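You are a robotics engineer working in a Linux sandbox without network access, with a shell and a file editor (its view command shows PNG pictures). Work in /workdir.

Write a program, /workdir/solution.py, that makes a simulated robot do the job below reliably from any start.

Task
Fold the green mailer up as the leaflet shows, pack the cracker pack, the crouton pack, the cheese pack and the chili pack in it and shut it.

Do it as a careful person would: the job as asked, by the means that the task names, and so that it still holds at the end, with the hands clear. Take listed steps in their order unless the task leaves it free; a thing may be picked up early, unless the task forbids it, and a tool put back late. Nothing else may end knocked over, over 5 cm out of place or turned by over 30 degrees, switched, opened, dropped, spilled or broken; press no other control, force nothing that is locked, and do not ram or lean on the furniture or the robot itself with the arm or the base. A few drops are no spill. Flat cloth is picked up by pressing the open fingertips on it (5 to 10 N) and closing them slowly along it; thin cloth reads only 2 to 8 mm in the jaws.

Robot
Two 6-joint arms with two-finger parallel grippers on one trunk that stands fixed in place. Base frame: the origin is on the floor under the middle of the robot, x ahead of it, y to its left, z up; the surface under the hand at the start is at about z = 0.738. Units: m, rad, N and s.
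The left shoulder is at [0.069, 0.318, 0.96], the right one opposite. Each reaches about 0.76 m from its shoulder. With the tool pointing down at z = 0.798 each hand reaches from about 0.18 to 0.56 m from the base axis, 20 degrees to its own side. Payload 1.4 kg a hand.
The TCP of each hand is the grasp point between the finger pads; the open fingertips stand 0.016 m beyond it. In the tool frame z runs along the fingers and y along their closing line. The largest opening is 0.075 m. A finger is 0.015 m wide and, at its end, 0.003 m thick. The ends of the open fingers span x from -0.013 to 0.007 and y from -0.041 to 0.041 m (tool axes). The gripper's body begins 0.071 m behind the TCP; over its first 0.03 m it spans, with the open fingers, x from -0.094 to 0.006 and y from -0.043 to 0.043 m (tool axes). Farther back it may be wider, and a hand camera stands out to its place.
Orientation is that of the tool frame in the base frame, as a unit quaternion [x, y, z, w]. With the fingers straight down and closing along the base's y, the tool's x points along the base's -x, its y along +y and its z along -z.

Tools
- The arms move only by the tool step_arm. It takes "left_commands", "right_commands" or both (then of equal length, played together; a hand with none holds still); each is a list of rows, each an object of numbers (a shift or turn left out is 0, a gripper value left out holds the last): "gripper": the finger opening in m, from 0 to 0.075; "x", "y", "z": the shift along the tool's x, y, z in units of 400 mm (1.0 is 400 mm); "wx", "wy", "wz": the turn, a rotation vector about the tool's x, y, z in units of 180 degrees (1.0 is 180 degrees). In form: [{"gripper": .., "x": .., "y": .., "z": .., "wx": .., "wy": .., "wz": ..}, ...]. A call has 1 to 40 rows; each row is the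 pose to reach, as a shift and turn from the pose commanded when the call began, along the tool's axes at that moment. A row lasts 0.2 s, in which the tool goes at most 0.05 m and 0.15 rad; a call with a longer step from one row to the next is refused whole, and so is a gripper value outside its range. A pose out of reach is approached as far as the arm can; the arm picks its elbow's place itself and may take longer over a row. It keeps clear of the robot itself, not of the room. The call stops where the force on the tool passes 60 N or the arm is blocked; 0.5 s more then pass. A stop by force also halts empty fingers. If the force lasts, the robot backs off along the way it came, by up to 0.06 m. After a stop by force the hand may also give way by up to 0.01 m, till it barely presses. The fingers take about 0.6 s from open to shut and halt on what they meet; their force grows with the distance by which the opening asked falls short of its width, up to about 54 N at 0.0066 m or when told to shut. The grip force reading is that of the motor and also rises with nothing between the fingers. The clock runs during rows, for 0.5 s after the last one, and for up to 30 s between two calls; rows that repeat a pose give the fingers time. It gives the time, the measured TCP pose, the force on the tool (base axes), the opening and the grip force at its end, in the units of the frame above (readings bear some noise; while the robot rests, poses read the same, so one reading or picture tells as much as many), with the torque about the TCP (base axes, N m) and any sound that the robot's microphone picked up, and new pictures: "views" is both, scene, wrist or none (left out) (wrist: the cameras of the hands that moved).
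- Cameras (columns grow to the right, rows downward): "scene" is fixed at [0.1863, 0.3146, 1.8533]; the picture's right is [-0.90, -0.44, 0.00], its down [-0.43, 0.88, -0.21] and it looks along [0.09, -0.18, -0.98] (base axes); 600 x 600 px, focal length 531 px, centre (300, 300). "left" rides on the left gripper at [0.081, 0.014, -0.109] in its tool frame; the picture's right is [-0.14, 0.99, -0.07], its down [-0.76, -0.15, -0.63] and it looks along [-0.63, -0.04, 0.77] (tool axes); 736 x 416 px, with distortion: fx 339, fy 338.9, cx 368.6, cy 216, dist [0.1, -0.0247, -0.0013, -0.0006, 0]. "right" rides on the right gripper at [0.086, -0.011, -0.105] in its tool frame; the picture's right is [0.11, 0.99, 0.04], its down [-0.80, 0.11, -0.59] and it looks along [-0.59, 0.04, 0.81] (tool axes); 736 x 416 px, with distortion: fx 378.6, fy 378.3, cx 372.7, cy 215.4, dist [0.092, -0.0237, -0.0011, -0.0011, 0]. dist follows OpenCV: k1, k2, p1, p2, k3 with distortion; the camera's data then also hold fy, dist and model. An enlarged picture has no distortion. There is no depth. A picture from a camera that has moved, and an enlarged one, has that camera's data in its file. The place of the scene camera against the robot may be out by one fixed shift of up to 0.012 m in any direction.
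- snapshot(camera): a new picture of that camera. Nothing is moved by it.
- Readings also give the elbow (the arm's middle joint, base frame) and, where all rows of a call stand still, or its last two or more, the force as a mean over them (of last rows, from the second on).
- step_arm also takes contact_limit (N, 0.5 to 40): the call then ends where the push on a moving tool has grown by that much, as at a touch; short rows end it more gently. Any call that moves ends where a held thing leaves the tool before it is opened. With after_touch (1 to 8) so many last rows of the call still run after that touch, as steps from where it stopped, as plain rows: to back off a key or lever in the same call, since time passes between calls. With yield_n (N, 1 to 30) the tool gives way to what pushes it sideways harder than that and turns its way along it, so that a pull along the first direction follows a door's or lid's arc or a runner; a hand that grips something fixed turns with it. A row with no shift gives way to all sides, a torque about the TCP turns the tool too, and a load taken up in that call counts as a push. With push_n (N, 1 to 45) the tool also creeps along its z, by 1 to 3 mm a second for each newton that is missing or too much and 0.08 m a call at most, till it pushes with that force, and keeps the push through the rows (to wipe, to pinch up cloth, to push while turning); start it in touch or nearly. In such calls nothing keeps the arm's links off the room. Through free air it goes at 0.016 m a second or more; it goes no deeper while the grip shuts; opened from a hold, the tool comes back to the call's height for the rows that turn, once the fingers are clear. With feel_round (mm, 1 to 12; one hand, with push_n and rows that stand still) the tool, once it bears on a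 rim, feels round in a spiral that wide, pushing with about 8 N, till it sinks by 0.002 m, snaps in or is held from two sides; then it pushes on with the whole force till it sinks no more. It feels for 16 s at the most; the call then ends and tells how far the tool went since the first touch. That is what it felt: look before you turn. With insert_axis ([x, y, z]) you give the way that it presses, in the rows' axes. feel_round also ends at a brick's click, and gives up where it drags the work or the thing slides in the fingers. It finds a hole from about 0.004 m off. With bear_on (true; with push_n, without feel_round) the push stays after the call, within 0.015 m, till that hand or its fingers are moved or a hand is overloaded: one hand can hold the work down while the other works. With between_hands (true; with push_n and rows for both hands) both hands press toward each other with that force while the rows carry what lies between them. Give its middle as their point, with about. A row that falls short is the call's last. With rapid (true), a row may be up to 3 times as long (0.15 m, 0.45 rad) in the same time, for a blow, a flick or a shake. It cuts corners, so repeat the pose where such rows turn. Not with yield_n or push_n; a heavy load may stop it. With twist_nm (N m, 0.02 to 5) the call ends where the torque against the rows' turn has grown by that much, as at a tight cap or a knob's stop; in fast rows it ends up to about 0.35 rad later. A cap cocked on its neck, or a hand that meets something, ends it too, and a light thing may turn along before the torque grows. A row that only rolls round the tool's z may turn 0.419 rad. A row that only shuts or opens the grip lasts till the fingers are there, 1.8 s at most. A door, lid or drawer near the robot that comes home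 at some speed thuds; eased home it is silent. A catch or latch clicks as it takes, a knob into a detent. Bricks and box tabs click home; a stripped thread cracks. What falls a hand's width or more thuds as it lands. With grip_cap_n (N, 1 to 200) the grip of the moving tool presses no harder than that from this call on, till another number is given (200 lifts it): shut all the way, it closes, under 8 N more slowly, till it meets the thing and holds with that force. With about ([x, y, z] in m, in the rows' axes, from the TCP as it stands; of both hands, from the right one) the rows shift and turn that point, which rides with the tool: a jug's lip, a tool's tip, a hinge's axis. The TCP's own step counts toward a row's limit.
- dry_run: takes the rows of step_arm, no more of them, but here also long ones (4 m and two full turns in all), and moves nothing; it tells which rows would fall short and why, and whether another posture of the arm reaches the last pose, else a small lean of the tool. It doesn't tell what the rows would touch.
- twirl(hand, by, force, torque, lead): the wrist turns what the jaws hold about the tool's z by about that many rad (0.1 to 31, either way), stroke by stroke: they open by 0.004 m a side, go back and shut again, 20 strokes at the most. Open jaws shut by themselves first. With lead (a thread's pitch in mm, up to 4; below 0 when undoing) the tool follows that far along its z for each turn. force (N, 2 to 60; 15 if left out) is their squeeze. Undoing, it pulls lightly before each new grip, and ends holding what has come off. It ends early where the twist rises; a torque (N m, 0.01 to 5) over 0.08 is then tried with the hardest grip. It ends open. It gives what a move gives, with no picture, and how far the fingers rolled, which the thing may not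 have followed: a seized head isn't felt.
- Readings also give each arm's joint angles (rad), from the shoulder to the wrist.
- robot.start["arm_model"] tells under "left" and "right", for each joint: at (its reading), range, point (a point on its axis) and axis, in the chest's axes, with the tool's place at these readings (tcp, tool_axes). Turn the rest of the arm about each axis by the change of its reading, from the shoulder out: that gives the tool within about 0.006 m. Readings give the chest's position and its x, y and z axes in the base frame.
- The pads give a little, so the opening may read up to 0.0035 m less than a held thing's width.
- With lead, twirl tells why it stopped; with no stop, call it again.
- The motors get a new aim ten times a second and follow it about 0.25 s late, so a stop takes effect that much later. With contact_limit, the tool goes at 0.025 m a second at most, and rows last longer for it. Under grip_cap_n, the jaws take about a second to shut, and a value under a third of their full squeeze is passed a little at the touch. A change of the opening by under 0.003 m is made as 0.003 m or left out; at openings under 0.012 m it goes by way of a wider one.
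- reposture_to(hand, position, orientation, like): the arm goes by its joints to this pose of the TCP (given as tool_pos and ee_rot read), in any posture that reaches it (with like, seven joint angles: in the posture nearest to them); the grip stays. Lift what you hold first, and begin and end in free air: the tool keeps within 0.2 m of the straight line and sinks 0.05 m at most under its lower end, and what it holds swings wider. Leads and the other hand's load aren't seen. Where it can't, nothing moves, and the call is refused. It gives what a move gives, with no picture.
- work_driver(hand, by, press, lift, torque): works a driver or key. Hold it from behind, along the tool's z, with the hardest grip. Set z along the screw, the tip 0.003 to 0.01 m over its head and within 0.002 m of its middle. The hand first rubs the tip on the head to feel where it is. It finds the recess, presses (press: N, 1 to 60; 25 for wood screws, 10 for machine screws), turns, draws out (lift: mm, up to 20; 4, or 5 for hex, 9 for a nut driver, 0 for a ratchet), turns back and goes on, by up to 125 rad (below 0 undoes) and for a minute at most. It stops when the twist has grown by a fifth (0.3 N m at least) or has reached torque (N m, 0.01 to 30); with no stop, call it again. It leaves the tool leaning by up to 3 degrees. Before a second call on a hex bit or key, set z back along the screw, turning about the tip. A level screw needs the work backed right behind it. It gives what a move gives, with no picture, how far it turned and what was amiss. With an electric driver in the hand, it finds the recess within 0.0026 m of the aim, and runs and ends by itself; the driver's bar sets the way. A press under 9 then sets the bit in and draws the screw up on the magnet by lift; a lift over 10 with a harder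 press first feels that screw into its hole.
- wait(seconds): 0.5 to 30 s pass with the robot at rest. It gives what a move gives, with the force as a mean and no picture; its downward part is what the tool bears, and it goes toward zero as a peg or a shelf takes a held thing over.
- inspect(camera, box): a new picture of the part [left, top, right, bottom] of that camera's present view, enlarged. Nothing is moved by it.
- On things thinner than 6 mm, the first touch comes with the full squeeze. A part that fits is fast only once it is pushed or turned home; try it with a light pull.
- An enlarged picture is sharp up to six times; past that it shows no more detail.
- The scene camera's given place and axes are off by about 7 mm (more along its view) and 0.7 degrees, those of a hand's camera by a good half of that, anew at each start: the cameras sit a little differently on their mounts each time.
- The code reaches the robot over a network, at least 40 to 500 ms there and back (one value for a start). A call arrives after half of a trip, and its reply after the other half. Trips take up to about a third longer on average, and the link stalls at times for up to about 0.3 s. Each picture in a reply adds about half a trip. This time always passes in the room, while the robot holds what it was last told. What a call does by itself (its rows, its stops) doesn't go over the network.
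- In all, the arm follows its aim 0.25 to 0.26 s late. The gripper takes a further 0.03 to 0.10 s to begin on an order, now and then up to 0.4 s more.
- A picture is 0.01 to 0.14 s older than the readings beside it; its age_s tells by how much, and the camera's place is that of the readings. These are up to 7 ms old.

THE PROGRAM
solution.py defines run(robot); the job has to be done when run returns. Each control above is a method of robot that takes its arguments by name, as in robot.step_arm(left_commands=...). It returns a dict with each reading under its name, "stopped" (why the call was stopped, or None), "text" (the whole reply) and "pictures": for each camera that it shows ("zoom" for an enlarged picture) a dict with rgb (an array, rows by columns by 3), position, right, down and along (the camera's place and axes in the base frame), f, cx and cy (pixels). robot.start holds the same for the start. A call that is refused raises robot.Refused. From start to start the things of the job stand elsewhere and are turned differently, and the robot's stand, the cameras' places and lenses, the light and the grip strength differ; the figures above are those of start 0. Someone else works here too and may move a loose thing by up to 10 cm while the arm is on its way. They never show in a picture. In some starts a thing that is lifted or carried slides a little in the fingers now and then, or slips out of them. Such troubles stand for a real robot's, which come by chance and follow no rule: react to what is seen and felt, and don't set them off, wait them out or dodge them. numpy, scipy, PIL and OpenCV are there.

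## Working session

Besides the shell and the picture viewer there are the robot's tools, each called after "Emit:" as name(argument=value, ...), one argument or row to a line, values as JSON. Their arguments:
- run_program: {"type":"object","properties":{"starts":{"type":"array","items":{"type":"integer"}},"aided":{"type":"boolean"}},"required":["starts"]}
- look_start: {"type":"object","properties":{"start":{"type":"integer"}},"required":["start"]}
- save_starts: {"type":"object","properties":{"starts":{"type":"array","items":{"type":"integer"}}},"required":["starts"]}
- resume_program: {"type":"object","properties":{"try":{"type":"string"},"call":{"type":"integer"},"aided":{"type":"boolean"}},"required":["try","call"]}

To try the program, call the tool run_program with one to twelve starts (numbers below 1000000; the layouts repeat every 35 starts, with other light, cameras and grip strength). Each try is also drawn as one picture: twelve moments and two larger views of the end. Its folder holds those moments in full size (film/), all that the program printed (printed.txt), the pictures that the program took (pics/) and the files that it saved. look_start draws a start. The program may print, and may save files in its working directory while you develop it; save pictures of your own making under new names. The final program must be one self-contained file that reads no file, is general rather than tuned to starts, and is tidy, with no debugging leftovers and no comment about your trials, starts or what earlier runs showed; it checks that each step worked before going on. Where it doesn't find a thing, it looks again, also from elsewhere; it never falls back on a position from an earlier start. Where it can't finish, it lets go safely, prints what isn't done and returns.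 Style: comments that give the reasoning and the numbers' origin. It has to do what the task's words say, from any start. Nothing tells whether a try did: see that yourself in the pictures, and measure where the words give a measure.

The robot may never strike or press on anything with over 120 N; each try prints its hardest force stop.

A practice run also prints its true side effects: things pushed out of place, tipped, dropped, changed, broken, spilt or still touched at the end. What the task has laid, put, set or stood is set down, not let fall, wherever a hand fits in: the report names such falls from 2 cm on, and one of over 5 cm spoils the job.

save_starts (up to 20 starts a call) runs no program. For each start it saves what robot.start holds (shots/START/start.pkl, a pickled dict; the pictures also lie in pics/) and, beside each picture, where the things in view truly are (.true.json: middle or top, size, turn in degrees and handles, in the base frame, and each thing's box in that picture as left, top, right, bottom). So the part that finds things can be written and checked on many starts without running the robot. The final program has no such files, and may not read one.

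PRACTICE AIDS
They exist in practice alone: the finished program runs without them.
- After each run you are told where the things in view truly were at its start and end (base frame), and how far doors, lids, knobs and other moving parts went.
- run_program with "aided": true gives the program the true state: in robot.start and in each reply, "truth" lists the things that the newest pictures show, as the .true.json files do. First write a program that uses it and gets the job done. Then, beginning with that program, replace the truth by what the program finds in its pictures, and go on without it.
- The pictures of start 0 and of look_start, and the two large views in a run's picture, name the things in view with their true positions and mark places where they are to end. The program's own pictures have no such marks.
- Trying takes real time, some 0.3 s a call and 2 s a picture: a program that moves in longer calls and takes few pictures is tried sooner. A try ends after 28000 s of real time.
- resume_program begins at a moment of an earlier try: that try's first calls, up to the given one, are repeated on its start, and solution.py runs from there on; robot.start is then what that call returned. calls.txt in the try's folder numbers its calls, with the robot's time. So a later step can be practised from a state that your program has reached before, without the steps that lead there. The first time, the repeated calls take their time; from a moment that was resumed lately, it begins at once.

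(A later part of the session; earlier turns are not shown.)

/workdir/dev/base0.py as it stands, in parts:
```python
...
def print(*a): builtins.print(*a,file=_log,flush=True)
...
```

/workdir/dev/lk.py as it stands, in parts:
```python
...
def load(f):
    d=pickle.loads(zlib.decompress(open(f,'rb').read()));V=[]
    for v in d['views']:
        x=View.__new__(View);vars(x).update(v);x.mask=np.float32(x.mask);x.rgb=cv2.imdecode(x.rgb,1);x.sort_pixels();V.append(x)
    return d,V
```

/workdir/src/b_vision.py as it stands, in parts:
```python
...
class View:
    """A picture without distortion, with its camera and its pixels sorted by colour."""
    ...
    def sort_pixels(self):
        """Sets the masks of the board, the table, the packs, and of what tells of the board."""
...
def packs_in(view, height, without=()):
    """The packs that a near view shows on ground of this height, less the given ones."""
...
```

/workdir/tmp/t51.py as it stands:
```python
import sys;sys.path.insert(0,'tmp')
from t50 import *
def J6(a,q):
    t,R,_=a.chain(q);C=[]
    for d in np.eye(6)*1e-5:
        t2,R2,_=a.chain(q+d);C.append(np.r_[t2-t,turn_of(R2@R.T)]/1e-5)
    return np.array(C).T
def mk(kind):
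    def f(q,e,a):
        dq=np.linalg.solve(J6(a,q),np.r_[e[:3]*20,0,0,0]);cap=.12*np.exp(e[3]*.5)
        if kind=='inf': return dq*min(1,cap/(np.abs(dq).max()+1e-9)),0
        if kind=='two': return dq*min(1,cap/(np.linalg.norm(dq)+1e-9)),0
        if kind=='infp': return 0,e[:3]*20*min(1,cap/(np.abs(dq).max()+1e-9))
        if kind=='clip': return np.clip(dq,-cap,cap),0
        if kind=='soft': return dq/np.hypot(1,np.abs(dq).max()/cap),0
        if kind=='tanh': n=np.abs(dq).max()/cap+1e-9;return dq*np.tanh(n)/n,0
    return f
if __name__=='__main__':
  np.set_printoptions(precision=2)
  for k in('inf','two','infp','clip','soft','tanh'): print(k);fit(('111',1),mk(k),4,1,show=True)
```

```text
truly, parts that move: green mailer right outer wall turns from 90 (shut) to 0 (open) degrees: 0 at the start, 0 to 90.4 on the way, 89.6 at the end; green mailer right wall top turns from 90 (shut) to 0 (open) degrees: 0 at the start, 0 to 98.9 on the way, 91.3 at the end; green mailer right inner wall turns from 90 (shut) to 0 (open) degrees: 0 at the start, 0 to 110.2 on the way, 88 at the end; green mailer right back ear turns from 90 (shut) to 0 (open) degrees: 0 at the start, 0 to 156.7 on the way, 89.6 at the end; green mailer right front ear turns from 90 (shut) to 0 (open) degrees: -0 at the start, -1 to 163.7 on the way, 89.6 at the end; green mailer back wall turns from 90 (shut) to 0 (open) degrees: -0 at the start, -0 to 89.1 on the way, 88.6 at the end; green mailer right lid wing turns from 90 (shut) to 0 (open) degrees: 0 at the start, 0 to 9.2 on the way, 5.8 at the end; green mailer front wall turns from 90 (shut) to 0 (open) degrees: 0 at the start, 0 to 134.7 on the way, 89.3 at the end
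Stopped, as a pack won't be picked up. Not done: packing the four packs, shutting the lid.

start 23: the program ran to its end; ended at 1462 s after 813 calls; force stops 0; side effects: none; picture: runs/109_start23/film.png
truly, at the start (base frame, m): green mailer middle [0.395, 0.09, 0.735], turned -101.0 degrees; cracker pack middle [0.314, 0.357, 0.743], turned -119.0 degrees; green mailer inside top [0.399, 0.089, 0.736], turned -101.0 degrees; crouton pack middle [0.647, -0.245, 0.743], turned -145.0 degrees; cheese pack middle [0.293, -0.243, 0.742], turned -49.0 degrees; chili pack middle [0.377, 0.408, 0.741], turned -57.0 degrees; green mailer left front ear middle [0.327, 0.234, 0.735], turned to -0.0 degrees (shut 90.0, open 0.0); green mailer left outer wall middle [0.42, 0.222, 0.735], turned to 0.0 degrees (shut 90.0, open 0.0); green mailer left wall top middle [0.427, 0.257, 0.735], turned to 0.0 degrees (shut 90.0, open 0.0); green mailer left inner wall middle [0.433, 0.29, 0.735], turned to 0.0 degrees (shut 90.0, open 0.0); green mailer front wall middle [0.301, 0.108, 0.735], turned to 0.0 degrees (shut 90.0, open 0.0); green mailer right front ear middle [0.278, -0.018, 0.735], turned to -0.0 degrees (shut 90.0, open 0.0); green mailer right wall top middle [0.362, -0.077, 0.735], turned to 0.0 degrees (shut 90.0, open 0.0); green mailer right outer wall middle [0.369, -0.043, 0.735], turned to 0.0 degrees (shut 90.0, open 0.0); green mailer right inner wall middle [0.356, -0.111, 0.735], turned to 0.0 degrees (shut 90.0, open 0.0); green mailer left back ear middle [0.512, 0.198, 0.735], turned to 0.0 degrees (shut 90.0, open 0.0)
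truly, at the end (base frame, m): green mailer middle [0.467, 0.003, 0.735], turned -91.0 degrees; green mailer left wall top middle [0.468, 0.103, 0.798], turned to 91.0 degrees (shut 90.0, open 0.0); green mailer right wall top middle [0.466, -0.097, 0.798], turned to 90.9 degrees (shut 90.0, open 0.0); green mailer left lid wing middle [0.468, 0.095, 0.772], turned to 89.0 degrees (shut 90.0, open 0.0); green mailer left outer wall middle [0.468, 0.106, 0.767], turned to 89.6 degrees (shut 90.0, open 0.0); green mailer right lid wing middle [0.466, -0.089, 0.772], turned to 89.0 degrees (shut 90.0, open 0.0); green mailer right outer wall middle [0.466, -0.101, 0.767], turned to 89.6 degrees (shut 90.0, open 0.0); green mailer left inner wall middle [0.468, 0.099, 0.767], turned to 88.3 degrees (shut 90.0, open 0.0); green mailer right inner wall middle [0.466, -0.093, 0.767], turned to 88.5 degrees (shut 90.0, open 0.0); green mailer front wall middle [0.402, 0.003, 0.766], turned to 89.3 degrees (shut 90.0, open 0.0); green mailer tuck flap middle [0.405, 0.003, 0.765], turned to 88.6 degrees (shut 90.0, open 0.0); green mailer lid middle [0.467, 0.003, 0.795], turned to 91.0 degrees (shut 90.0, open 0.0); green mailer back wall middle [0.53, 0.002, 0.766], turned to 91.1 degrees (shut 90.0, open 0.0)
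truly, parts that move: green mailer left front ear turns from 90 (shut) to 0 (open) degrees: -0 at the start, -1.2 to 162.7 on the way, 89.6 at the end; green mailer left outer wall turns from 90 (shut) to 0 (open) degrees: 0 at the start, 0 to 90.5 on the way, 89.6 at the end; green mailer left wall top turns from 90 (shut) to 0 (open) degrees: 0 at the start, 0 to 97.9 on the way, 91 at the end; green mailer left inner wall turns from 90 (shut) to 0 (open) degrees: 0 at the start, 0 to 110.2 on the way, 88.3 at the end; green mailer front wall turns from 90 (shut) to 0 (open) degrees: 0 at the start, 0 to 134.9 on the way, 89.3 at the end; green mailer right front ear turns from 90 (shut) to 0 (open) degrees: -0 at the start, -1.2 to 161.7 on the way, 89.6 at the end; green mailer right wall top turns from 90 (shut) to 0 (open) degrees: 0 at the start, 0 to 98.8 on the way, 90.9 at the end; green mailer right outer wall turns from 90 (shut) to 0 (open) degrees: 0 at the start, 0 to 90.4 on the way, 89.6 at the end
The mailer is folded, packed and shut.

start 24: the program ran to its end; ended at 1499 s after 849 calls; force stops 0; side effects: none; picture: runs/109_start24/film.png
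truly, at the start (base frame, m): green mailer middle [0.345, 0.13, 0.744], turned -109.0 degrees; cracker pack middle [0.601, -0.35, 0.752], turned -74.0 degrees; green mailer inside top [0.349, 0.128, 0.746], turned -109.0 degrees; crouton pack middle [0.403, 0.452, 0.752], turned -163.0 degrees; cheese pack middle [0.36, -0.217, 0.751], turned 141.0 degrees; chili pack middle [0.253, 0.402, 0.751], turned 154.0 degrees; green mailer right inner wall middle [0.28, -0.064, 0.744], turned to 0.0 degrees (shut 90.0, open 0.0); green mailer right wall top middle [0.291, -0.031, 0.744], turned to 0.0 degrees (shut 90.0, open 0.0); green mailer right outer wall middle [0.302, 0.002, 0.744], turned to 0.0 degrees (shut 90.0, open 0.0); green mailer right front ear middle [0.215, 0.038, 0.744], turned to -0.0 degrees (shut 90.0, open 0.0); green mailer right back ear middle [0.394, -0.022, 0.744], turned to 0.0 degrees (shut 90.0, open 0.0); green mailer left front ear middle [0.297, 0.281, 0.744], turned to -0.0 degrees (shut 90.0, open 0.0); green mailer left outer wall middle [0.388, 0.257, 0.744], turned to 0.0 degrees (shut 90.0, open 0.0); green mailer front wall middle [0.255, 0.16, 0.744], turned to 0.0 degrees (shut 90.0, open 0.0); green mailer left wall top middle [0.399, 0.291, 0.744], turned to 0.0 degrees (shut 90.0, open 0.0); green mailer left inner wall middle [0.41, 0.323, 0.744], turned to 0.0 degrees (shut 90.0, open 0.0)
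truly, at the end (base frame, m): green mailer middle [0.461, -0.004, 0.744], turned -96.0 degrees; green mailer right wall top middle [0.452, -0.103, 0.807], turned to 92.2 degrees (shut 90.0, open 0.0); green mailer left wall top middle [0.471, 0.096, 0.807], turned to 90.9 degrees (shut 90.0, open 0.0); green mailer right lid wing middle [0.452, -0.095, 0.781], turned to 89.0 degrees (shut 90.0, open 0.0); green mailer right outer wall middle [0.451, -0.107, 0.776], turned to 89.6 degrees (shut 90.0, open 0.0); green mailer right inner wall middle [0.452, -0.099, 0.776], turned to 87.2 degrees (shut 90.0, open 0.0); green mailer left lid wing middle [0.47, 0.088, 0.781], turned to 89.0 degrees (shut 90.0, open 0.0); green mailer left outer wall middle [0.471, 0.1, 0.776], turned to 89.6 degrees (shut 90.0, open 0.0); green mailer left inner wall middle [0.471, 0.092, 0.776], turned to 88.5 degrees (shut 90.0, open 0.0); green mailer front wall middle [0.397, 0.003, 0.776], turned to 89.3 degrees (shut 90.0, open 0.0); green mailer tuck flap middle [0.4, 0.002, 0.775], turned to 88.5 degrees (shut 90.0, open 0.0); green mailer lid middle [0.462, -0.004, 0.805], turned to 91.1 degrees (shut 90.0, open 0.0); green mailer back wall middle [0.524, -0.01, 0.776], turned to 91.1 degrees (shut 90.0, open 0.0)
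truly, parts that move: green mailer right inner wall turns from 90 (shut) to 0 (open) degrees: 0 at the start, 0 to 107.4 on the way, 87.2 at the end; green mailer right wall top turns from 90 (shut) to 0 (open) degrees: 0 at the start, 0 to 99.1 on the way, 92.2 at the end; green mailer right outer wall turns from 90 (shut) to 0 (open) degrees: 0 at the start, 0 to 90.4 on the way, 89.6 at the end; green mailer right front ear turns from 90 (shut) to 0 (open) degrees: -0 at the start, -3.5 to 162.4 on the way, 89.6 at the end; green mailer right back ear turns from 90 (shut) to 0 (open) degrees: 0 at the start, 0 to 155.4 on the way, 89.6 at the end; green mailer left front ear turns from 90 (shut) to 0 (open) degrees: -0 at the start, -3.5 to 162.8 on the way, 89.6 at the end; green mailer left outer wall turns from 90 (shut) to 0 (open) degrees: 0 at the start, 0 to 90.4 on the way, 89.6 at the end; green mailer front wall turns from 90 (shut) to 0 (open) degrees: 0 at the start, 0 to 136.3 on the way, 89.3 at the end
The mailer is folded, packed and shut.

start 25: the program ran to its end; ended at 1483 s after 833 calls; force stops 0; side effects: none; picture: runs/109_start25/film.png
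truly, at the start (base frame, m): green mailer middle [0.354, 0.217, 0.737], turned -125.0 degrees; cracker pack middle [0.548, 0.456, 0.745], turned 105.0 degrees; green mailer inside top [0.357, 0.215, 0.738], turned -125.0 degrees; crouton pack middle [0.453, -0.197, 0.745], turned -62.0 degrees; cheese pack middle [0.496, -0.056, 0.743], turned -159.0 degrees; chili pack middle [0.359, 0.531, 0.744], turned 38.0 degrees; green mailer front wall middle [0.276, 0.272, 0.737], turned to 0.0 degrees (shut 90.0, open 0.0); green mailer left front ear middle [0.35, 0.377, 0.737], turned to -0.0 degrees (shut 90.0, open 0.0); green mailer left outer wall middle [0.431, 0.328, 0.737], turned to 0.0 degrees (shut 90.0, open 0.0); green mailer right front ear middle [0.203, 0.166, 0.737], turned to -0.0 degrees (shut 90.0, open 0.0); green mailer left wall top middle [0.451, 0.357, 0.737], turned to 0.0 degrees (shut 90.0, open 0.0); green mailer left inner wall middle [0.471, 0.385, 0.737], turned to 0.0 degrees (shut 90.0, open 0.0); green mailer right outer wall middle [0.277, 0.107, 0.737], turned to 0.0 degrees (shut 90.0, open 0.0); green mailer back wall middle [0.433, 0.163, 0.737], turned to -0.0 degrees (shut 90.0, open 0.0); green mailer left back ear middle [0.505, 0.269, 0.737], turned to 0.0 degrees (shut 90.0, open 0.0); green mailer right wall top middle [0.257, 0.078, 0.737], turned to 0.0 degrees (shut 90.0, open 0.0)
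truly, at the end (base frame, m): green mailer middle [0.436, 0.0, 0.737], turned -91.0 degrees; green mailer right wall top middle [0.435, -0.1, 0.8], turned to 90.0 degrees (shut 90.0, open 0.0); green mailer left wall top middle [0.437, 0.1, 0.8], turned to 90.7 degrees (shut 90.0, open 0.0); green mailer right lid wing middle [0.435, -0.092, 0.774], turned to 89.0 degrees (shut 90.0, open 0.0); green mailer left lid wing middle [0.437, 0.093, 0.774], turned to 89.0 degrees (shut 90.0, open 0.0); green mailer right outer wall middle [0.435, -0.103, 0.769], turned to 89.6 degrees (shut 90.0, open 0.0); green mailer left outer wall middle [0.437, 0.104, 0.769], turned to 89.6 degrees (shut 90.0, open 0.0); green mailer right inner wall middle [0.435, -0.096, 0.769], turned to 89.4 degrees (shut 90.0, open 0.0); green mailer left inner wall middle [0.437, 0.097, 0.769], turned to 88.7 degrees (shut 90.0, open 0.0); green mailer front wall middle [0.372, 0.001, 0.768], turned to 89.4 degrees (shut 90.0, open 0.0); green mailer tuck flap middle [0.375, 0.001, 0.767], turned to 88.2 degrees (shut 90.0, open 0.0); green mailer lid middle [0.437, 0.0, 0.798], turned to 91.3 degrees (shut 90.0, open 0.0); green mailer back wall middle [0.499, -0.001, 0.769], turned to 90.8 degrees (shut 90.0, open 0.0)
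truly, parts that move: green mailer front wall turns from 90 (shut) to 0 (open) degrees: 0 at the start, 0 to 136.3 on the way, 89.4 at the end; green mailer left front ear turns from 90 (shut) to 0 (open) degrees: -0 at the start, -3.5 to 162.4 on the way, 89.6 at the end; green mailer left outer wall turns from 90 (shut) to 0 (open) degrees: 0 at the start, 0 to 90.4 on the way, 89.6 at the end; green mailer right front ear turns from 90 (shut) to 0 (open) degrees: -0 at the start, -3.5 to 159.9 on the way, 89.6 at the end; green mailer left wall top turns from 90 (shut) to 0 (open) degrees: 0 at the start, 0 to 98.7 on the way, 90.7 at the end; green mailer left inner wall turns from 90 (shut) to 0 (open) degrees: 0 at the start, 0 to 107.3 on the way, 88.7 at the end; green mailer right outer wall turns from 90 (shut) to 0 (open) degrees: 0 at the start, 0 to 90.4 on the way, 89.6 at the end; green mailer back wall turns from 90 (shut) to 0 (open) degrees: -0 at the start, -0 to 91.3 on the way, 90.8 at the end
The mailer is folded, packed and shut.

start 26: the program ran to its end; ended at 1620 s after 829 calls; force stops 0; side effects: none; picture: runs/109_start26/film.png
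truly, at the start (base frame, m): green mailer middle [0.296, 0.192, 0.739], turned -91.0 degrees; cracker pack middle [0.163, 0.625, 0.747], turned 72.0 degrees; green mailer inside top [0.3, 0.192, 0.74], turned -91.0 degrees; crouton pack middle [0.463, -0.198, 0.747], turned 57.0 degrees; cheese pack middle [0.337, -0.225, 0.746], turned -164.0 degrees; chili pack middle [0.473, 0.479, 0.745], turned -143.0 degrees; green mailer right wall top middle [0.294, 0.023, 0.739], turned to 0.0 degrees (shut 90.0, open 0.0); green mailer right inner wall middle [0.293, -0.012, 0.739], turned to 0.0 degrees (shut 90.0, open 0.0); green mailer right outer wall middle [0.294, 0.057, 0.739], turned to 0.0 degrees (shut 90.0, open 0.0); green mailer right front ear middle [0.2, 0.065, 0.739], turned to -0.0 degrees (shut 90.0, open 0.0); green mailer right back ear middle [0.388, 0.063, 0.739], turned to 0.0 degrees (shut 90.0, open 0.0); green mailer front wall middle [0.201, 0.194, 0.739], turned to 0.0 degrees (shut 90.0, open 0.0); dome lid middle [0.226, 0.842, 0.746], turned 64.0 degrees; green mailer back wall middle [0.391, 0.191, 0.739], turned to -0.0 degrees (shut 90.0, open 0.0); green mailer right lid wing middle [0.485, 0.074, 0.739], turned to 0.0 degrees (shut 90.0, open 0.0); dome lid middle [0.35, 0.819, 0.746], turned 77.0 degrees
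truly, at the end (base frame, m): green mailer middle [0.441, 0.004, 0.739], turned -93.0 degrees; green mailer right wall top middle [0.436, -0.096, 0.802], turned to 93.8 degrees (shut 90.0, open 0.0); green mailer left wall top middle [0.445, 0.104, 0.802], turned to 91.2 degrees (shut 90.0, open 0.0); green mailer right lid wing middle [0.436, -0.088, 0.776], turned to 89.0 degrees (shut 90.0, open 0.0); green mailer right outer wall middle [0.436, -0.099, 0.771], turned to 89.6 degrees (shut 90.0, open 0.0); green mailer right inner wall middle [0.436, -0.092, 0.77], turned to 85.6 degrees (shut 90.0, open 0.0); green mailer left lid wing middle [0.445, 0.097, 0.776], turned to 89.0 degrees (shut 90.0, open 0.0); green mailer left outer wall middle [0.446, 0.108, 0.771], turned to 89.6 degrees (shut 90.0, open 0.0); green mailer left inner wall middle [0.445, 0.101, 0.771], turned to 88.2 degrees (shut 90.0, open 0.0); green mailer front wall middle [0.376, 0.007, 0.77], turned to 89.4 degrees (shut 90.0, open 0.0); green mailer tuck flap middle [0.379, 0.007, 0.769], turned to 88.3 degrees (shut 90.0, open 0.0); green mailer lid middle [0.441, 0.004, 0.8], turned to 91.2 degrees (shut 90.0, open 0.0); green mailer back wall middle [0.504, 0.001, 0.771], turned to 90.9 degrees (shut 90.0, open 0.0)
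truly, parts that move: green mailer right wall top turns from 90 (shut) to 0 (open) degrees: 0 at the start, 0 to 98.5 on the way, 93.8 at the end; green mailer right inner wall turns from 90 (shut) to 0 (open) degrees: 0 at the start, 0 to 111.4 on the way, 85.6 at the end; green mailer right outer wall turns from 90 (shut) to 0 (open) degrees: 0 at the start, 0 to 90.4 on the way, 89.6 at the end; green mailer right front ear turns from 90 (shut) to 0 (open) degrees: -0 at the start, -3.3 to 161.1 on the way, 89.6 at the end; green mailer right back ear turns from 90 (shut) to 0 (open) degrees: 0 at the start, 0 to 156 on the way, 89.6 at the end; green mailer front wall turns from 90 (shut) to 0 (open) degrees: 0 at the start, 0 to 136.2 on the way, 89.4 at the end; green mailer back wall turns from 90 (shut) to 0 (open) degrees: -0 at the start, -0 to 91.3 on the way, 90.9 at the end; green mailer right lid wing turns from 90 (shut) to 0 (open) degrees: 0 at the start, -0.4 to 93.9 on the way, 89 at the end
The mailer is folded, packed and shut.

start 27: the program ran to its end; ended at 1445 s after 839 calls; force stops 0; side effects: none; picture: runs/109_start27/film.png
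truly, at the start (base frame, m): green mailer middle [0.375, -0.1, 0.738], turned -99.0 degrees; cracker pack middle [0.461, 0.213, 0.745], turned 103.0 degrees; green mailer inside top [0.379, -0.101, 0.739], turned -99.0 degrees; crouton pack middle [0.547, -0.379, 0.745], turned -76.0 degrees; cheese pack middle [0.629, 0.147, 0.744], turned 3.0 degrees; chili pack middle [0.343, -0.378, 0.744], turned 77.0 degrees; green mailer left front ear middle [0.303, 0.042, 0.738], turned to -0.0 degrees (shut 90.0, open 0.0); green mailer left outer wall middle [0.397, 0.033, 0.738], turned to 0.0 degrees (shut 90.0, open 0.0); green mailer left wall top middle [0.403, 0.067, 0.738], turned to 0.0 degrees (shut 90.0, open 0.0); green mailer front wall middle [0.281, -0.085, 0.738], turned to 0.0 degrees (shut 90.0, open 0.0); green mailer left inner wall middle [0.409, 0.101, 0.738], turned to 0.0 degrees (shut 90.0, open 0.0); green mailer left back ear middle [0.489, 0.011, 0.738], turned to 0.0 degrees (shut 90.0, open 0.0); green mailer back wall middle [0.47, -0.116, 0.738], turned to -0.0 degrees (shut 90.0, open 0.0); green mailer right front ear middle [0.261, -0.212, 0.738], turned to -0.0 degrees (shut 90.0, open 0.0); green mailer right inner wall middle [0.342, -0.302, 0.738], turned to 0.0 degrees (shut 90.0, open 0.0); green mailer right outer wall middle [0.353, -0.234, 0.738], turned to 0.0 degrees (shut 90.0, open 0.0)
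truly, at the end (base frame, m): green mailer middle [0.45, -0.001, 0.738], turned -93.0 degrees; green mailer right wall top middle [0.446, -0.101, 0.801], turned to 93.6 degrees (shut 90.0, open 0.0); green mailer left wall top middle [0.454, 0.099, 0.801], turned to 90.7 degrees (shut 90.0, open 0.0); green mailer right lid wing middle [0.446, -0.093, 0.775], turned to 89.0 degrees (shut 90.0, open 0.0); green mailer right outer wall middle [0.445, -0.104, 0.769], turned to 89.6 degrees (shut 90.0, open 0.0); green mailer right inner wall middle [0.446, -0.097, 0.769], turned to 85.7 degrees (shut 90.0, open 0.0); green mailer left lid wing middle [0.454, 0.092, 0.775], turned to 89.0 degrees (shut 90.0, open 0.0); green mailer left outer wall middle [0.454, 0.103, 0.769], turned to 89.6 degrees (shut 90.0, open 0.0); green mailer left inner wall middle [0.454, 0.096, 0.77], turned to 88.6 degrees (shut 90.0, open 0.0); green mailer front wall middle [0.386, 0.002, 0.769], turned to 89.3 degrees (shut 90.0, open 0.0); green mailer tuck flap middle [0.389, 0.002, 0.768], turned to 88.5 degrees (shut 90.0, open 0.0); green mailer lid middle [0.45, -0.001, 0.798], turned to 91.1 degrees (shut 90.0, open 0.0); green mailer back wall middle [0.513, -0.003, 0.769], turned to 91.0 degrees (shut 90.0, open 0.0)
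truly, parts that move: green mailer left front ear turns from 90 (shut) to 0 (open) degrees: -0 at the start, -0.3 to 162.6 on the way, 89.6 at the end; green mailer left outer wall turns from 90 (shut) to 0 (open) degrees: 0 at the start, 0 to 90.4 on the way, 89.6 at the end; green mailer left wall top turns from 90 (shut) to 0 (open) degrees: 0 at the start, 0 to 98.8 on the way, 90.7 at the end; green mailer front wall turns from 90 (shut) to 0 (open) degrees: 0 at the start, -0.6 to 134.2 on the way, 89.3 at the end; green mailer left inner wall turns from 90 (shut) to 0 (open) degrees: 0 at the start, 0 to 110.6 on the way, 88.6 at the end; green mailer left back ear turns from 90 (shut) to 0 (open) degrees: 0 at the start, 0 to 154.8 on the way, 89.6 at the end; green mailer back wall turns from 90 (shut) to 0 (open) degrees: -0 at the start, -0.1 to 91.3 on the way, 91 at the end; green mailer right front ear turns from 90 (shut) to 0 (open) degrees: -0 at the start, -0.3 to 164.1 on the way, 89.6 at the end
The mailer is folded, packed and shut.

start 28: the program ran to its end; ended at 1382 s after 769 calls; force stops 0; side effects: none; picture: runs/109_start28/film.png
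truly, at the start (base frame, m): green mailer middle [0.335, 0.081, 0.745], turned -145.0 degrees; cracker pack middle [0.326, 0.416, 0.753], turned -64.0 degrees; green mailer inside top [0.338, 0.077, 0.747], turned -145.0 degrees; crouton pack middle [0.285, -0.388, 0.753], turned 36.0 degrees; cheese pack middle [0.29, -0.255, 0.752], turned 175.0 degrees; chili pack middle [0.42, 0.345, 0.752], turned -137.0 degrees; green mailer right back ear middle [0.284, -0.07, 0.745], turned to 0.0 degrees (shut 90.0, open 0.0); green mailer left front ear middle [0.387, 0.231, 0.745], turned to -0.0 degrees (shut 90.0, open 0.0); green mailer front wall middle [0.281, 0.159, 0.745], turned to 0.0 degrees (shut 90.0, open 0.0); green mailer right outer wall middle [0.225, 0.003, 0.745], turned to -0.0 degrees (shut 90.0, open 0.0); green mailer right wall top middle [0.196, -0.017, 0.745], turned to 0.0 degrees (shut 90.0, open 0.0); green mailer right inner wall middle [0.168, -0.036, 0.745], turned to 0.0 degrees (shut 90.0, open 0.0); green mailer right lid wing middle [0.35, -0.142, 0.745], turned to 0.0 degrees (shut 90.0, open 0.0); green mailer back wall middle [0.39, 0.002, 0.745], turned to -0.0 degrees (shut 90.0, open 0.0); green mailer left outer wall middle [0.446, 0.158, 0.745], turned to 0.0 degrees (shut 90.0, open 0.0); green mailer left wall top middle [0.475, 0.178, 0.745], turned to 0.0 degrees (shut 90.0, open 0.0)
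truly, at the end (base frame, m): green mailer middle [0.446, -0.015, 0.745], turned -94.0 degrees; green mailer right wall top middle [0.439, -0.115, 0.808], turned to 93.8 degrees (shut 90.0, open 0.0); green mailer left wall top middle [0.453, 0.085, 0.808], turned to 90.5 degrees (shut 90.0, open 0.0); green mailer right lid wing middle [0.44, -0.107, 0.782], turned to 89.0 degrees (shut 90.0, open 0.0); green mailer right outer wall middle [0.439, -0.118, 0.777], turned to 89.6 degrees (shut 90.0, open 0.0); green mailer right inner wall middle [0.439, -0.111, 0.777], turned to 85.5 degrees (shut 90.0, open 0.0); green mailer left lid wing middle [0.453, 0.078, 0.782], turned to 89.0 degrees (shut 90.0, open 0.0); green mailer left outer wall middle [0.453, 0.089, 0.777], turned to 89.6 degrees (shut 90.0, open 0.0); green mailer front wall middle [0.382, -0.01, 0.776], turned to 89.3 degrees (shut 90.0, open 0.0); green mailer left inner wall middle [0.453, 0.082, 0.777], turned to 88.8 degrees (shut 90.0, open 0.0); green mailer tuck flap middle [0.385, -0.01, 0.775], turned to 88.2 degrees (shut 90.0, open 0.0); green mailer lid middle [0.447, -0.015, 0.806], turned to 91.3 degrees (shut 90.0, open 0.0); green mailer back wall middle [0.509, -0.019, 0.777], turned to 90.8 degrees (shut 90.0, open 0.0)
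truly, parts that move: green mailer right back ear turns from 90 (shut) to 0 (open) degrees: 0 at the start, 0 to 155.1 on the way, 89.6 at the end; green mailer left front ear turns from 90 (shut) to 0 (open) degrees: -0 at the start, -0.3 to 161.9 on the way, 89.6 at the end; green mailer front wall turns from 90 (shut) to 0 (open) degrees: 0 at the start, 0 to 134.2 on the way, 89.3 at the end; green mailer right outer wall turns from 90 (shut) to 0 (open) degrees: -0 at the start, -0 to 90.4 on the way, 89.6 at the end; green mailer right wall top turns from 90 (shut) to 0 (open) degrees: 0 at the start, 0 to 98.8 on the way, 93.8 at the end; green mailer right inner wall turns from 90 (shut) to 0 (open) degrees: 0 at the start, 0 to 109.9 on the way, 85.5 at the end; green mailer right lid wing turns from 90 (shut) to 0 (open) degrees: 0 at the start, 0 to 94.4 on the way, 89 at the end; green mailer back wall turns from 90 (shut) to 0 (open) degrees: -0 at the start, -0.3 to 91.3 on the way, 90.8 at the end
The mailer is folded, packed and shut.

start 29: the program ran to its end; ended at 1455 s after 795 calls; force stops 0; side effects: none; picture: runs/109_start29/film.png
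truly, at the start (base frame, m): green mailer middle [0.533, 0.031, 0.742], turned 56.0 degrees; cracker pack middle [0.389, 0.438, 0.749], turned 42.0 degrees; green mailer inside top [0.53, 0.033, 0.743], turned 56.0 degrees; crouton pack middle [0.521, 0.48, 0.749], turned -28.0 degrees; cheese pack middle [0.684, -0.1, 0.748], turned -176.0 degrees; chili pack middle [0.641, -0.299, 0.748], turned -63.0 degrees; green mailer tuck flap middle [0.303, 0.19, 0.742], turned to -0.0 degrees (shut 90.0, open 0.0); green mailer lid middle [0.377, 0.138, 0.742], turned to -0.0 degrees (shut 90.0, open 0.0); green mailer right lid wing middle [0.441, 0.234, 0.742], turned to 0.0 degrees (shut 90.0, open 0.0); green mailer back wall middle [0.454, 0.085, 0.742], turned to -0.0 degrees (shut 90.0, open 0.0); green mailer left lid wing middle [0.311, 0.044, 0.742], turned to 0.0 degrees (shut 90.0, open 0.0); green mailer right back ear middle [0.528, 0.191, 0.742], turned to 0.0 degrees (shut 90.0, open 0.0); green mailer left back ear middle [0.383, -0.022, 0.742], turned to 0.0 degrees (shut 90.0, open 0.0); green mailer right outer wall middle [0.61, 0.142, 0.742], turned to 0.0 degrees (shut 90.0, open 0.0); green mailer right wall top middle [0.629, 0.171, 0.742], turned to 0.0 degrees (shut 90.0, open 0.0); green mailer left outer wall middle [0.457, -0.08, 0.742], turned to 0.0 degrees (shut 90.0, open 0.0)
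truly, at the end (base frame, m): green mailer middle [0.452, -0.012, 0.742], turned -92.0 degrees; green mailer right wall top middle [0.449, -0.112, 0.805], turned to 93.1 degrees (shut 90.0, open 0.0); green mailer left wall top middle [0.456, 0.089, 0.805], turned to 90.6 degrees (shut 90.0, open 0.0); green mailer right lid wing middle [0.449, -0.104, 0.779], turned to 89.0 degrees (shut 90.0, open 0.0); green mailer right outer wall middle [0.448, -0.115, 0.773], turned to 89.6 degrees (shut 90.0, open 0.0); green mailer right inner wall middle [0.449, -0.108, 0.773], turned to 86.3 degrees (shut 90.0, open 0.0); green mailer left lid wing middle [0.456, 0.081, 0.779], turned to 89.0 degrees (shut 90.0, open 0.0); green mailer left outer wall middle [0.456, 0.092, 0.773], turned to 89.6 degrees (shut 90.0, open 0.0); green mailer front wall middle [0.388, -0.009, 0.773], turned to 89.3 degrees (shut 90.0, open 0.0); green mailer left inner wall middle [0.456, 0.085, 0.774], turned to 88.8 degrees (shut 90.0, open 0.0); green mailer tuck flap middle [0.391, -0.009, 0.772], turned to 88.5 degrees (shut 90.0, open 0.0); green mailer lid middle [0.453, -0.012, 0.802], turned to 91.1 degrees (shut 90.0, open 0.0); green mailer back wall middle [0.516, -0.014, 0.773], turned to 91.0 degrees (shut 90.0, open 0.0)
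truly, parts that move: green mailer tuck flap turns from 90 (shut) to 0 (open) degrees: -0 at the start, -7.4 to 112.8 on the way, 88.5 at the end; green mailer lid turns from 90 (shut) to 0 (open) degrees: -0 at the start, -3.1 to 91.1 on the way, 91.1 at the end; green mailer right lid wing turns from 90 (shut) to 0 (open) degrees: 0 at the start, 0 to 94.9 on the way, 89 at the end; green mailer back wall turns from 90 (shut) to 0 (open) degrees: -0 at the start, -0.5 to 91.3 on the way, 91 at the end; green mailer left lid wing turns from 90 (shut) to 0 (open) degrees: 0 at the start, 0 to 95.3 on the way, 89 at the end; green mailer right back ear turns from 90 (shut) to 0 (open) degrees: 0 at the start, 0 to 160.5 on the way, 89.6 at the end; green mailer left back ear turns from 90 (shut) to 0 (open) degrees: 0 at the start, 0 to 168.4 on the way, 89.6 at the end; green mailer right outer wall turns from 90 (shut) to 0 (open) degrees: 0 at the start, 0 to 90.4 on the way, 89.6 at the end
The mailer is folded, packed and shut.
```

```bash
cd /workdir; cat > dev/inside.py <<'EOF'
import cv2,glob,json,sys,numpy as np
# the last high view of the open tray in each try
tiles=[]
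for d in sorted(glob.glob('runs/%s_start*'%sys.argv[1])):
    fs=sorted(glob.glob(d+'/pics/*_left.json'),key=lambda f:int(f.split('/')[-1].split('_')[0]))
    js=[json.load(open(f)) for f in fs]
    z=[j['position'][2] for j in js]
    low=[i for i in range(max(len(z)-14,0),len(z)) if z[i]<0.99 and 0.2<js[i]['position'][1]<0.36 and js[i]['position'][0]>0.3 and js[i]['along'][1]<-0.6]
    i=(low[0] if low else len(z))-1
    im=cv2.imread(fs[i][:-4]+'png')[60:330,210:530].copy()
    cv2.putText(im,d.split('_')[1],(5,20),0,0.7,(255,255,255),2);tiles.append(im)
while len(tiles)%4: tiles.append(0*tiles[0])
cv2.imwrite('tmp/z.jpg',np.vstack([np.hstack(tiles[i:i+4]) for i in range(0,len(tiles),4)]))
EOF
python3 dev/inside.py 109; tail -150 runs/109_start22/calls.txt | cut -c1-90 | awk 'NR<=45'; ls runs/109_start22/pics | tail -4
```

```text
614 1152.0 s snapshot
615 1154.0 s step_arm
616 1154.9 s step_arm
617 1156.5 s step_arm
618 1158.5 s step_arm
619 1159.8 s step_arm
620 1161.3 s step_arm
621 1163.0 s step_arm
622 1164.6 s step_arm
623 1166.4 s step_arm
624 1168.2 s step_arm
625 1169.5 s step_arm
626 1171.0 s step_arm
627 1172.5 s step_arm
628 1173.8 s step_arm
629 1175.1 s step_arm
630 1176.4 s step_arm
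631 1177.9 s step_arm
632 1179.2 s step_arm
633 1180.7 s step_arm
634 1182.0 s step_arm
635 1183.5 s step_arm
636 1185.0 s step_arm
637 1186.7 s step_arm
638 1188.2 s step_arm
639 1189.7 s step_arm
640 1191.2 s step_arm
641 1192.7 s step_arm
642 1194.2 s step_arm
643 1195.8 s step_arm
644 1196.9 s step_arm
645 1201.3 s step_arm
646 1204.4 s step_arm
647 1204.6 s snapshot
648 1204.9 s snapshot
649 1207.1 s step_arm
650 1208.0 s step_arm
651 1209.1 s step_arm
652 1210.0 s step_arm
653 1210.9 s step_arm
654 1211.8 s step_arm
655 1212.7 s step_arm
656 1214.1 s step_arm
657 1215.8 s step_arm
658 1219.1 s step_arm
808_right.json
808_right.png
813_right.json
813_right.png
```

View /workdir/tmp/z.jpg

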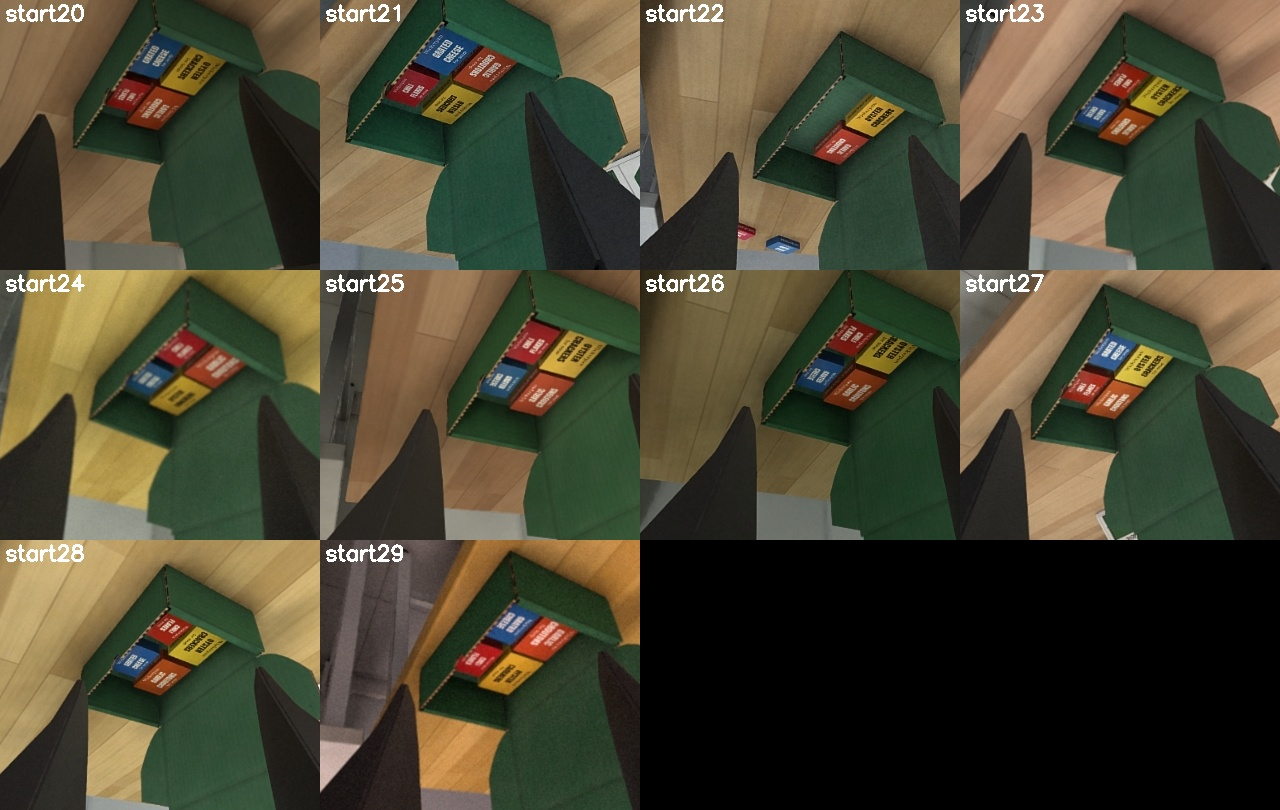

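```bash
cd /workdir && tail -116 runs/109_start22/calls.txt | awk '{printf "%s%s ", ($4=="snapshot"?"S":($4=="step_arm"?"":"R")), ($4=="snapshot"?$1:".")}'; echo; python3 - <<'EOF'
import cv2,glob,json,numpy as np
fs=sorted(glob.glob('runs/109_start22/pics/*_right.png'),key=lambda f:int(f.split('/')[-1].split('_')[0]))[-18:]
tiles=[]
for f in fs:
    j=json.load(open(f[:-3]+'json'));print(f.split('/')[-1],np.round(j['position'],3),np.round(j['along'],2))
    im=cv2.resize(cv2.imread(f),(368,208));cv2.putText(im,f.split('/')[-1],(5,20),0,0.6,(255,255,255),2);tiles.append(im)
tiles=tiles[:6]+tiles[-3:]
cv2.imwrite('tmp/z.jpg',np.vstack([np.hstack(tiles[i:i+3]) for i in range(0,len(tiles),3)]))
EOF
```

```text
S648 . . . . . . . . . . . . . . S663 S664 . S666 . . . . . S672 . . . . . S678 . . . . . S684 . . . . . . S691 . . . . . S697 . . . . . S703 . . . . . S709 . . . . S714 . . . . . . . . S723 . . . . S728 . . . . S733 . . . . . S739 . . . . . S745 . . . . . S751 . . . . S756 . . . . . . . 
703_right.png [ 0.196 -0.265  1.059] [ 0.49  0.73 -0.48]
719_right.png [ 0.196 -0.264  1.06 ] [ 0.49  0.73 -0.48]
721_right.png [ 0.376 -0.567  0.915] [ 0.17  0.83 -0.53]
727_right.png [ 0.368 -0.557  0.911] [ 0.18  0.84 -0.52]
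734_right.png [ 0.369 -0.558  0.912] [ 0.17  0.84 -0.52]
740_right.png [ 0.37  -0.557  0.911] [ 0.17  0.84 -0.52]
747_right.png [ 0.371 -0.558  0.912] [ 0.16  0.84 -0.52]
753_right.png [ 0.372 -0.556  0.912] [ 0.17  0.84 -0.52]
759_right.png [ 0.37  -0.556  0.911] [ 0.18  0.84 -0.52]
765_right.png [ 0.369 -0.557  0.911] [ 0.17  0.84 -0.52]
770_right.png [ 0.374 -0.558  0.91 ] [ 0.15  0.84 -0.52]
779_right.png [ 0.373 -0.558  0.912] [ 0.15  0.84 -0.52]
785_right.png [ 0.366 -0.554  0.911] [ 0.19  0.84 -0.51]
790_right.png [ 0.367 -0.556  0.911] [ 0.18  0.84 -0.52]
796_right.png [ 0.372 -0.558  0.91 ] [ 0.15  0.84 -0.52]
802_right.png [ 0.379 -0.559  0.912] [ 0.11  0.85 -0.52]
808_right.png [ 0.37  -0.558  0.91 ] [ 0.16  0.84 -0.52]
813_right.png [ 0.368 -0.555  0.91 ] [ 0.18  0.84 -0.52]
```

View /workdir/tmp/z.jpg

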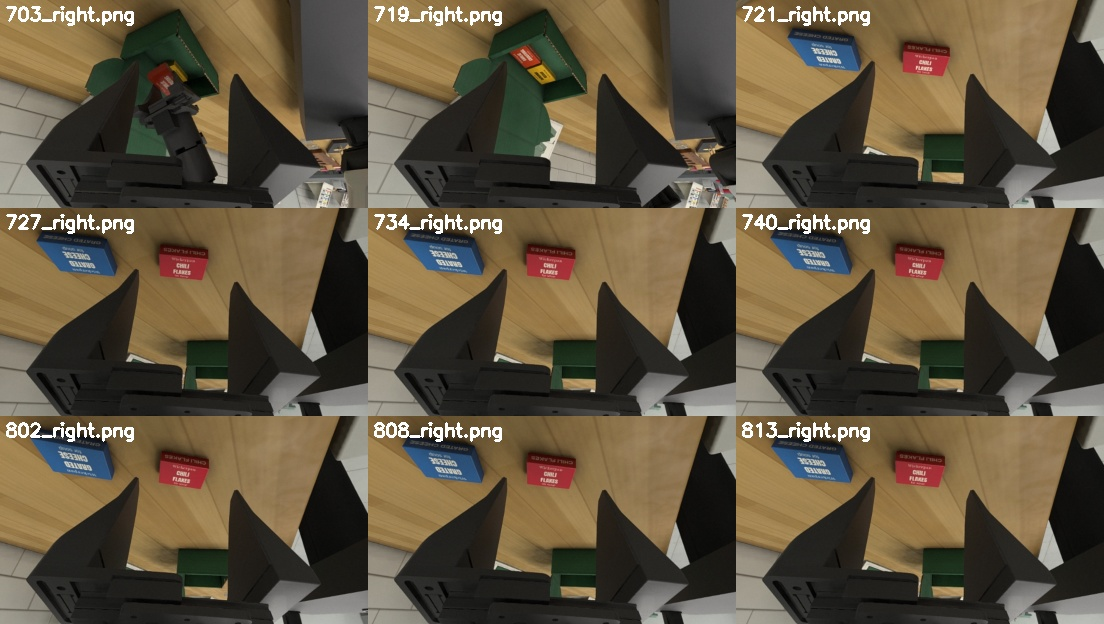

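```bash
cd /workdir && cat > tmp/t50.py <<'EOF'
import sys,glob,json,cv2,numpy as np
exec(''.join(open(f).read() for f in sorted(glob.glob('src/*.py'))))
run,z=sys.argv[1],float(sys.argv[2])
def load(f):
    j=json.load(open(f[:-3]+'json'));j['rgb']=cv2.imread(f)[...,::-1]
    v=View(j);dark=cv2.dilate(cv2.morphologyEx(np.uint8(v.rgb.max(-1)<60),cv2.MORPH_OPEN,np.ones((15,15))),np.ones((9,9)))
    v.free*=1-dark;v.sort_pixels();return v
for f in sorted(glob.glob('runs/%s/pics/*_right.png'%run),key=lambda f:int(f.split('/')[-1].split('_')[0])):
    j=json.load(open(f[:-3]+'json'))
    if j['position'][2]<1.03 and int(f.split('/')[-1].split('_')[0])<730:
        v=load(f)
        r=[(round(p['x']),round(p['y']),round(p['yaw']),round(p['length']),round(p['width']),int(p['whole'])) for p in packs_in(v,z)]
        if r: print(f.split('/')[-1],np.round(j['position'],2),r)
EOF
OMP_NUM_THREADS=1 python3 tmp/t50.py 109_start22 749.5
```

```text
039_right.png [0.34 0.   0.96] [(443, 414, 74, 71, 47, 1)]
041_right.png [ 0.25 -0.02  0.96] [(445, 419, 75, 77, 45, 1)]
043_right.png [0.26 0.18 1.01] [(455, 430, 72, 76, 48, 1)]
064_right.png [ 0.18 -0.12  0.91] [(524, -196, 255, 63, 42, 1), (344, -148, 163, 55, 39, 1)]
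072_right.png [ 0.48 -0.36  0.91] [(344, -163, 165, 51, 35, 1), (505, -204, 78, 58, 43, 0)]
081_right.png [ 0.18 -0.11  0.91] [(525, -196, 258, 63, 46, 1), (345, -148, 165, 56, 39, 1)]
136_right.png [ 0.18 -0.11  0.91] [(453, -171, 172, 75, 42, 1), (526, -196, 256, 64, 43, 1)]
138_right.png [ 0.29 -0.16  0.91] [(513, -194, 78, 63, 40, 0), (438, -169, 172, 54, 39, 1)]
248_right.png [ 0.48 -0.35  0.92] [(505, -205, 79, 58, 43, 0)]
321_right.png [ 0.3  -0.25  1.02] [(482, 366, 11, 64, 46, 1)]
721_right.png [ 0.38 -0.57  0.92] [(405, -412, 162, 53, 35, 1), (512, -441, 162, 59, 38, 1)]
727_right.png [ 0.37 -0.56  0.91] [(404, -412, 163, 54, 35, 1), (511, -441, 163, 60, 39, 0)]
```

```bash
cd /workdir && sed -n '1,8p' tmp/t50.py > tmp/t51.py && cat >> tmp/t51.py <<'EOF'
v=load('runs/109_start22/pics/136_right.png')
a=v.rgb[...,::-1];b=np.dstack([v.vivid*255,v.tinted*255,v.free*80]).astype(np.uint8)
cv2.imwrite('tmp/z.jpg',np.hstack([a[:260,100:660],b[:260,100:660]]))
EOF
OMP_NUM_THREADS=1 python3 tmp/t51.py 109_start22 749.5
```

```text
  File "/workdir/tmp/t51.py", line 9
    v=load('runs/109_start22/pics/136_right.png')
    ^
IndentationError: expected an indented block after 'for' statement on line 8
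```

View /workdir/tmp/z.jpg

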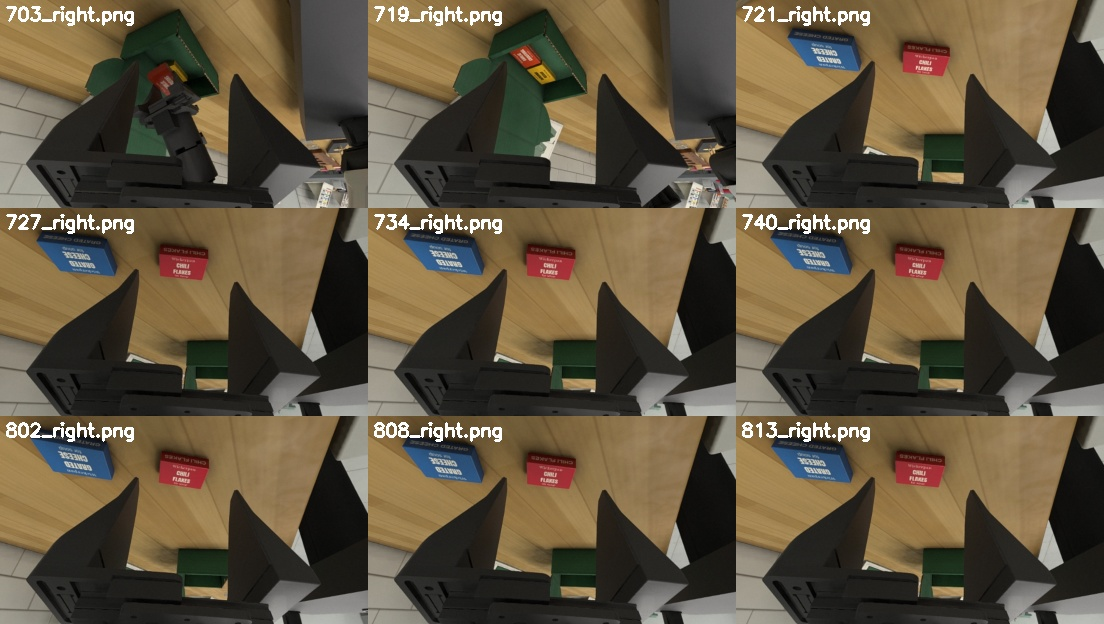

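```bash
cd /workdir && sed -i '8d' tmp/t51.py && OMP_NUM_THREADS=1 python3 tmp/t51.py 109_start22 749.5 && echo ok
```

```text
ok
```

View /workdir/tmp/z.jpg

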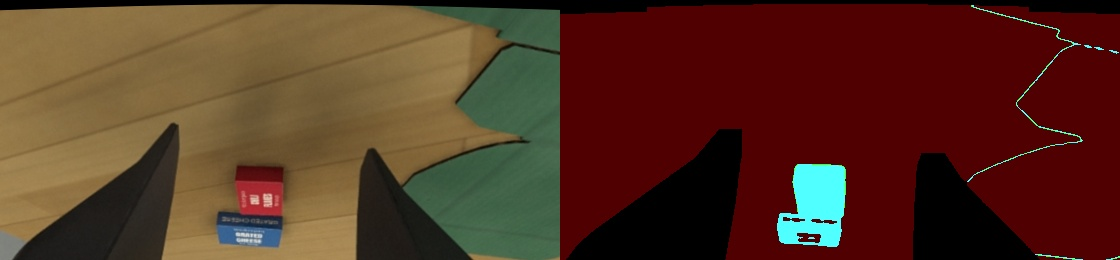

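```bash
cd /workdir && grep -h -E '^ #[0-9]+ pick:' runs/108_*/log.txt runs/105_*/log.txt | awk '{print $2}' | sort | uniq -c; grep -E -A1 '^ #[0-9]+ pick:' runs/108_start140/log.txt | head -8 | cut -c1-170; grep -E '^ #[0-9]+ pick:' runs/108_*/log.txt runs/105_*/log.txt runs/100_*/log.txt runs/098_*/log.txt | sed -E 's/.*off\[ *[-0-9]+ +[-0-9]+ +([-0-9]+)\].*/\1/' | sort -n | uniq -c | tr '\n' ';'; grep -n 'sight\|SEEN\|PICK' dev/hook.py | cut -c1-220
```

```text
    173 pick:31
    173 pick:33
     37 pick:38
      4 pick:44
 #68 pick:31 r tip[393 71 29] off[0 2 0] w75 F[-0.1 -0.7 1.2] d(0 1 -0) 
 #71 pick:33 r tip[393 71 7] off[0 1 2] w75 F[-0. 1.3 -4.2] d(0 1 -0) 
 #72 jaws:1 r tip[393 69 6] off[0 0 1] w57 F[0.1 0.9 -2.4] d(0 1 -0) 
--
 #106 pick:31 r tip[210 130 32] off[-1 0 3] w75 F[-0. 0.2 -1. ] d(0 1 -0) 
 #109 pick:33 r tip[211 129 5] off[0 -1 0] w75 F[0.2 -0.2 0.7] d(0 1 -0) 
 #110 jaws:1 r tip[211 128 3] off[0 -1 -2] w47 F[0.4 -0.5 1.9] d(0 1 -0) 
--
      1 -6;      1 -5;      1 -4;      2 -3;      4 -2;     37 -1;    161 0;    184 1;    135 2;    119 3;     54 4;     24 5;      7 6;      5 7;      1 9;
```

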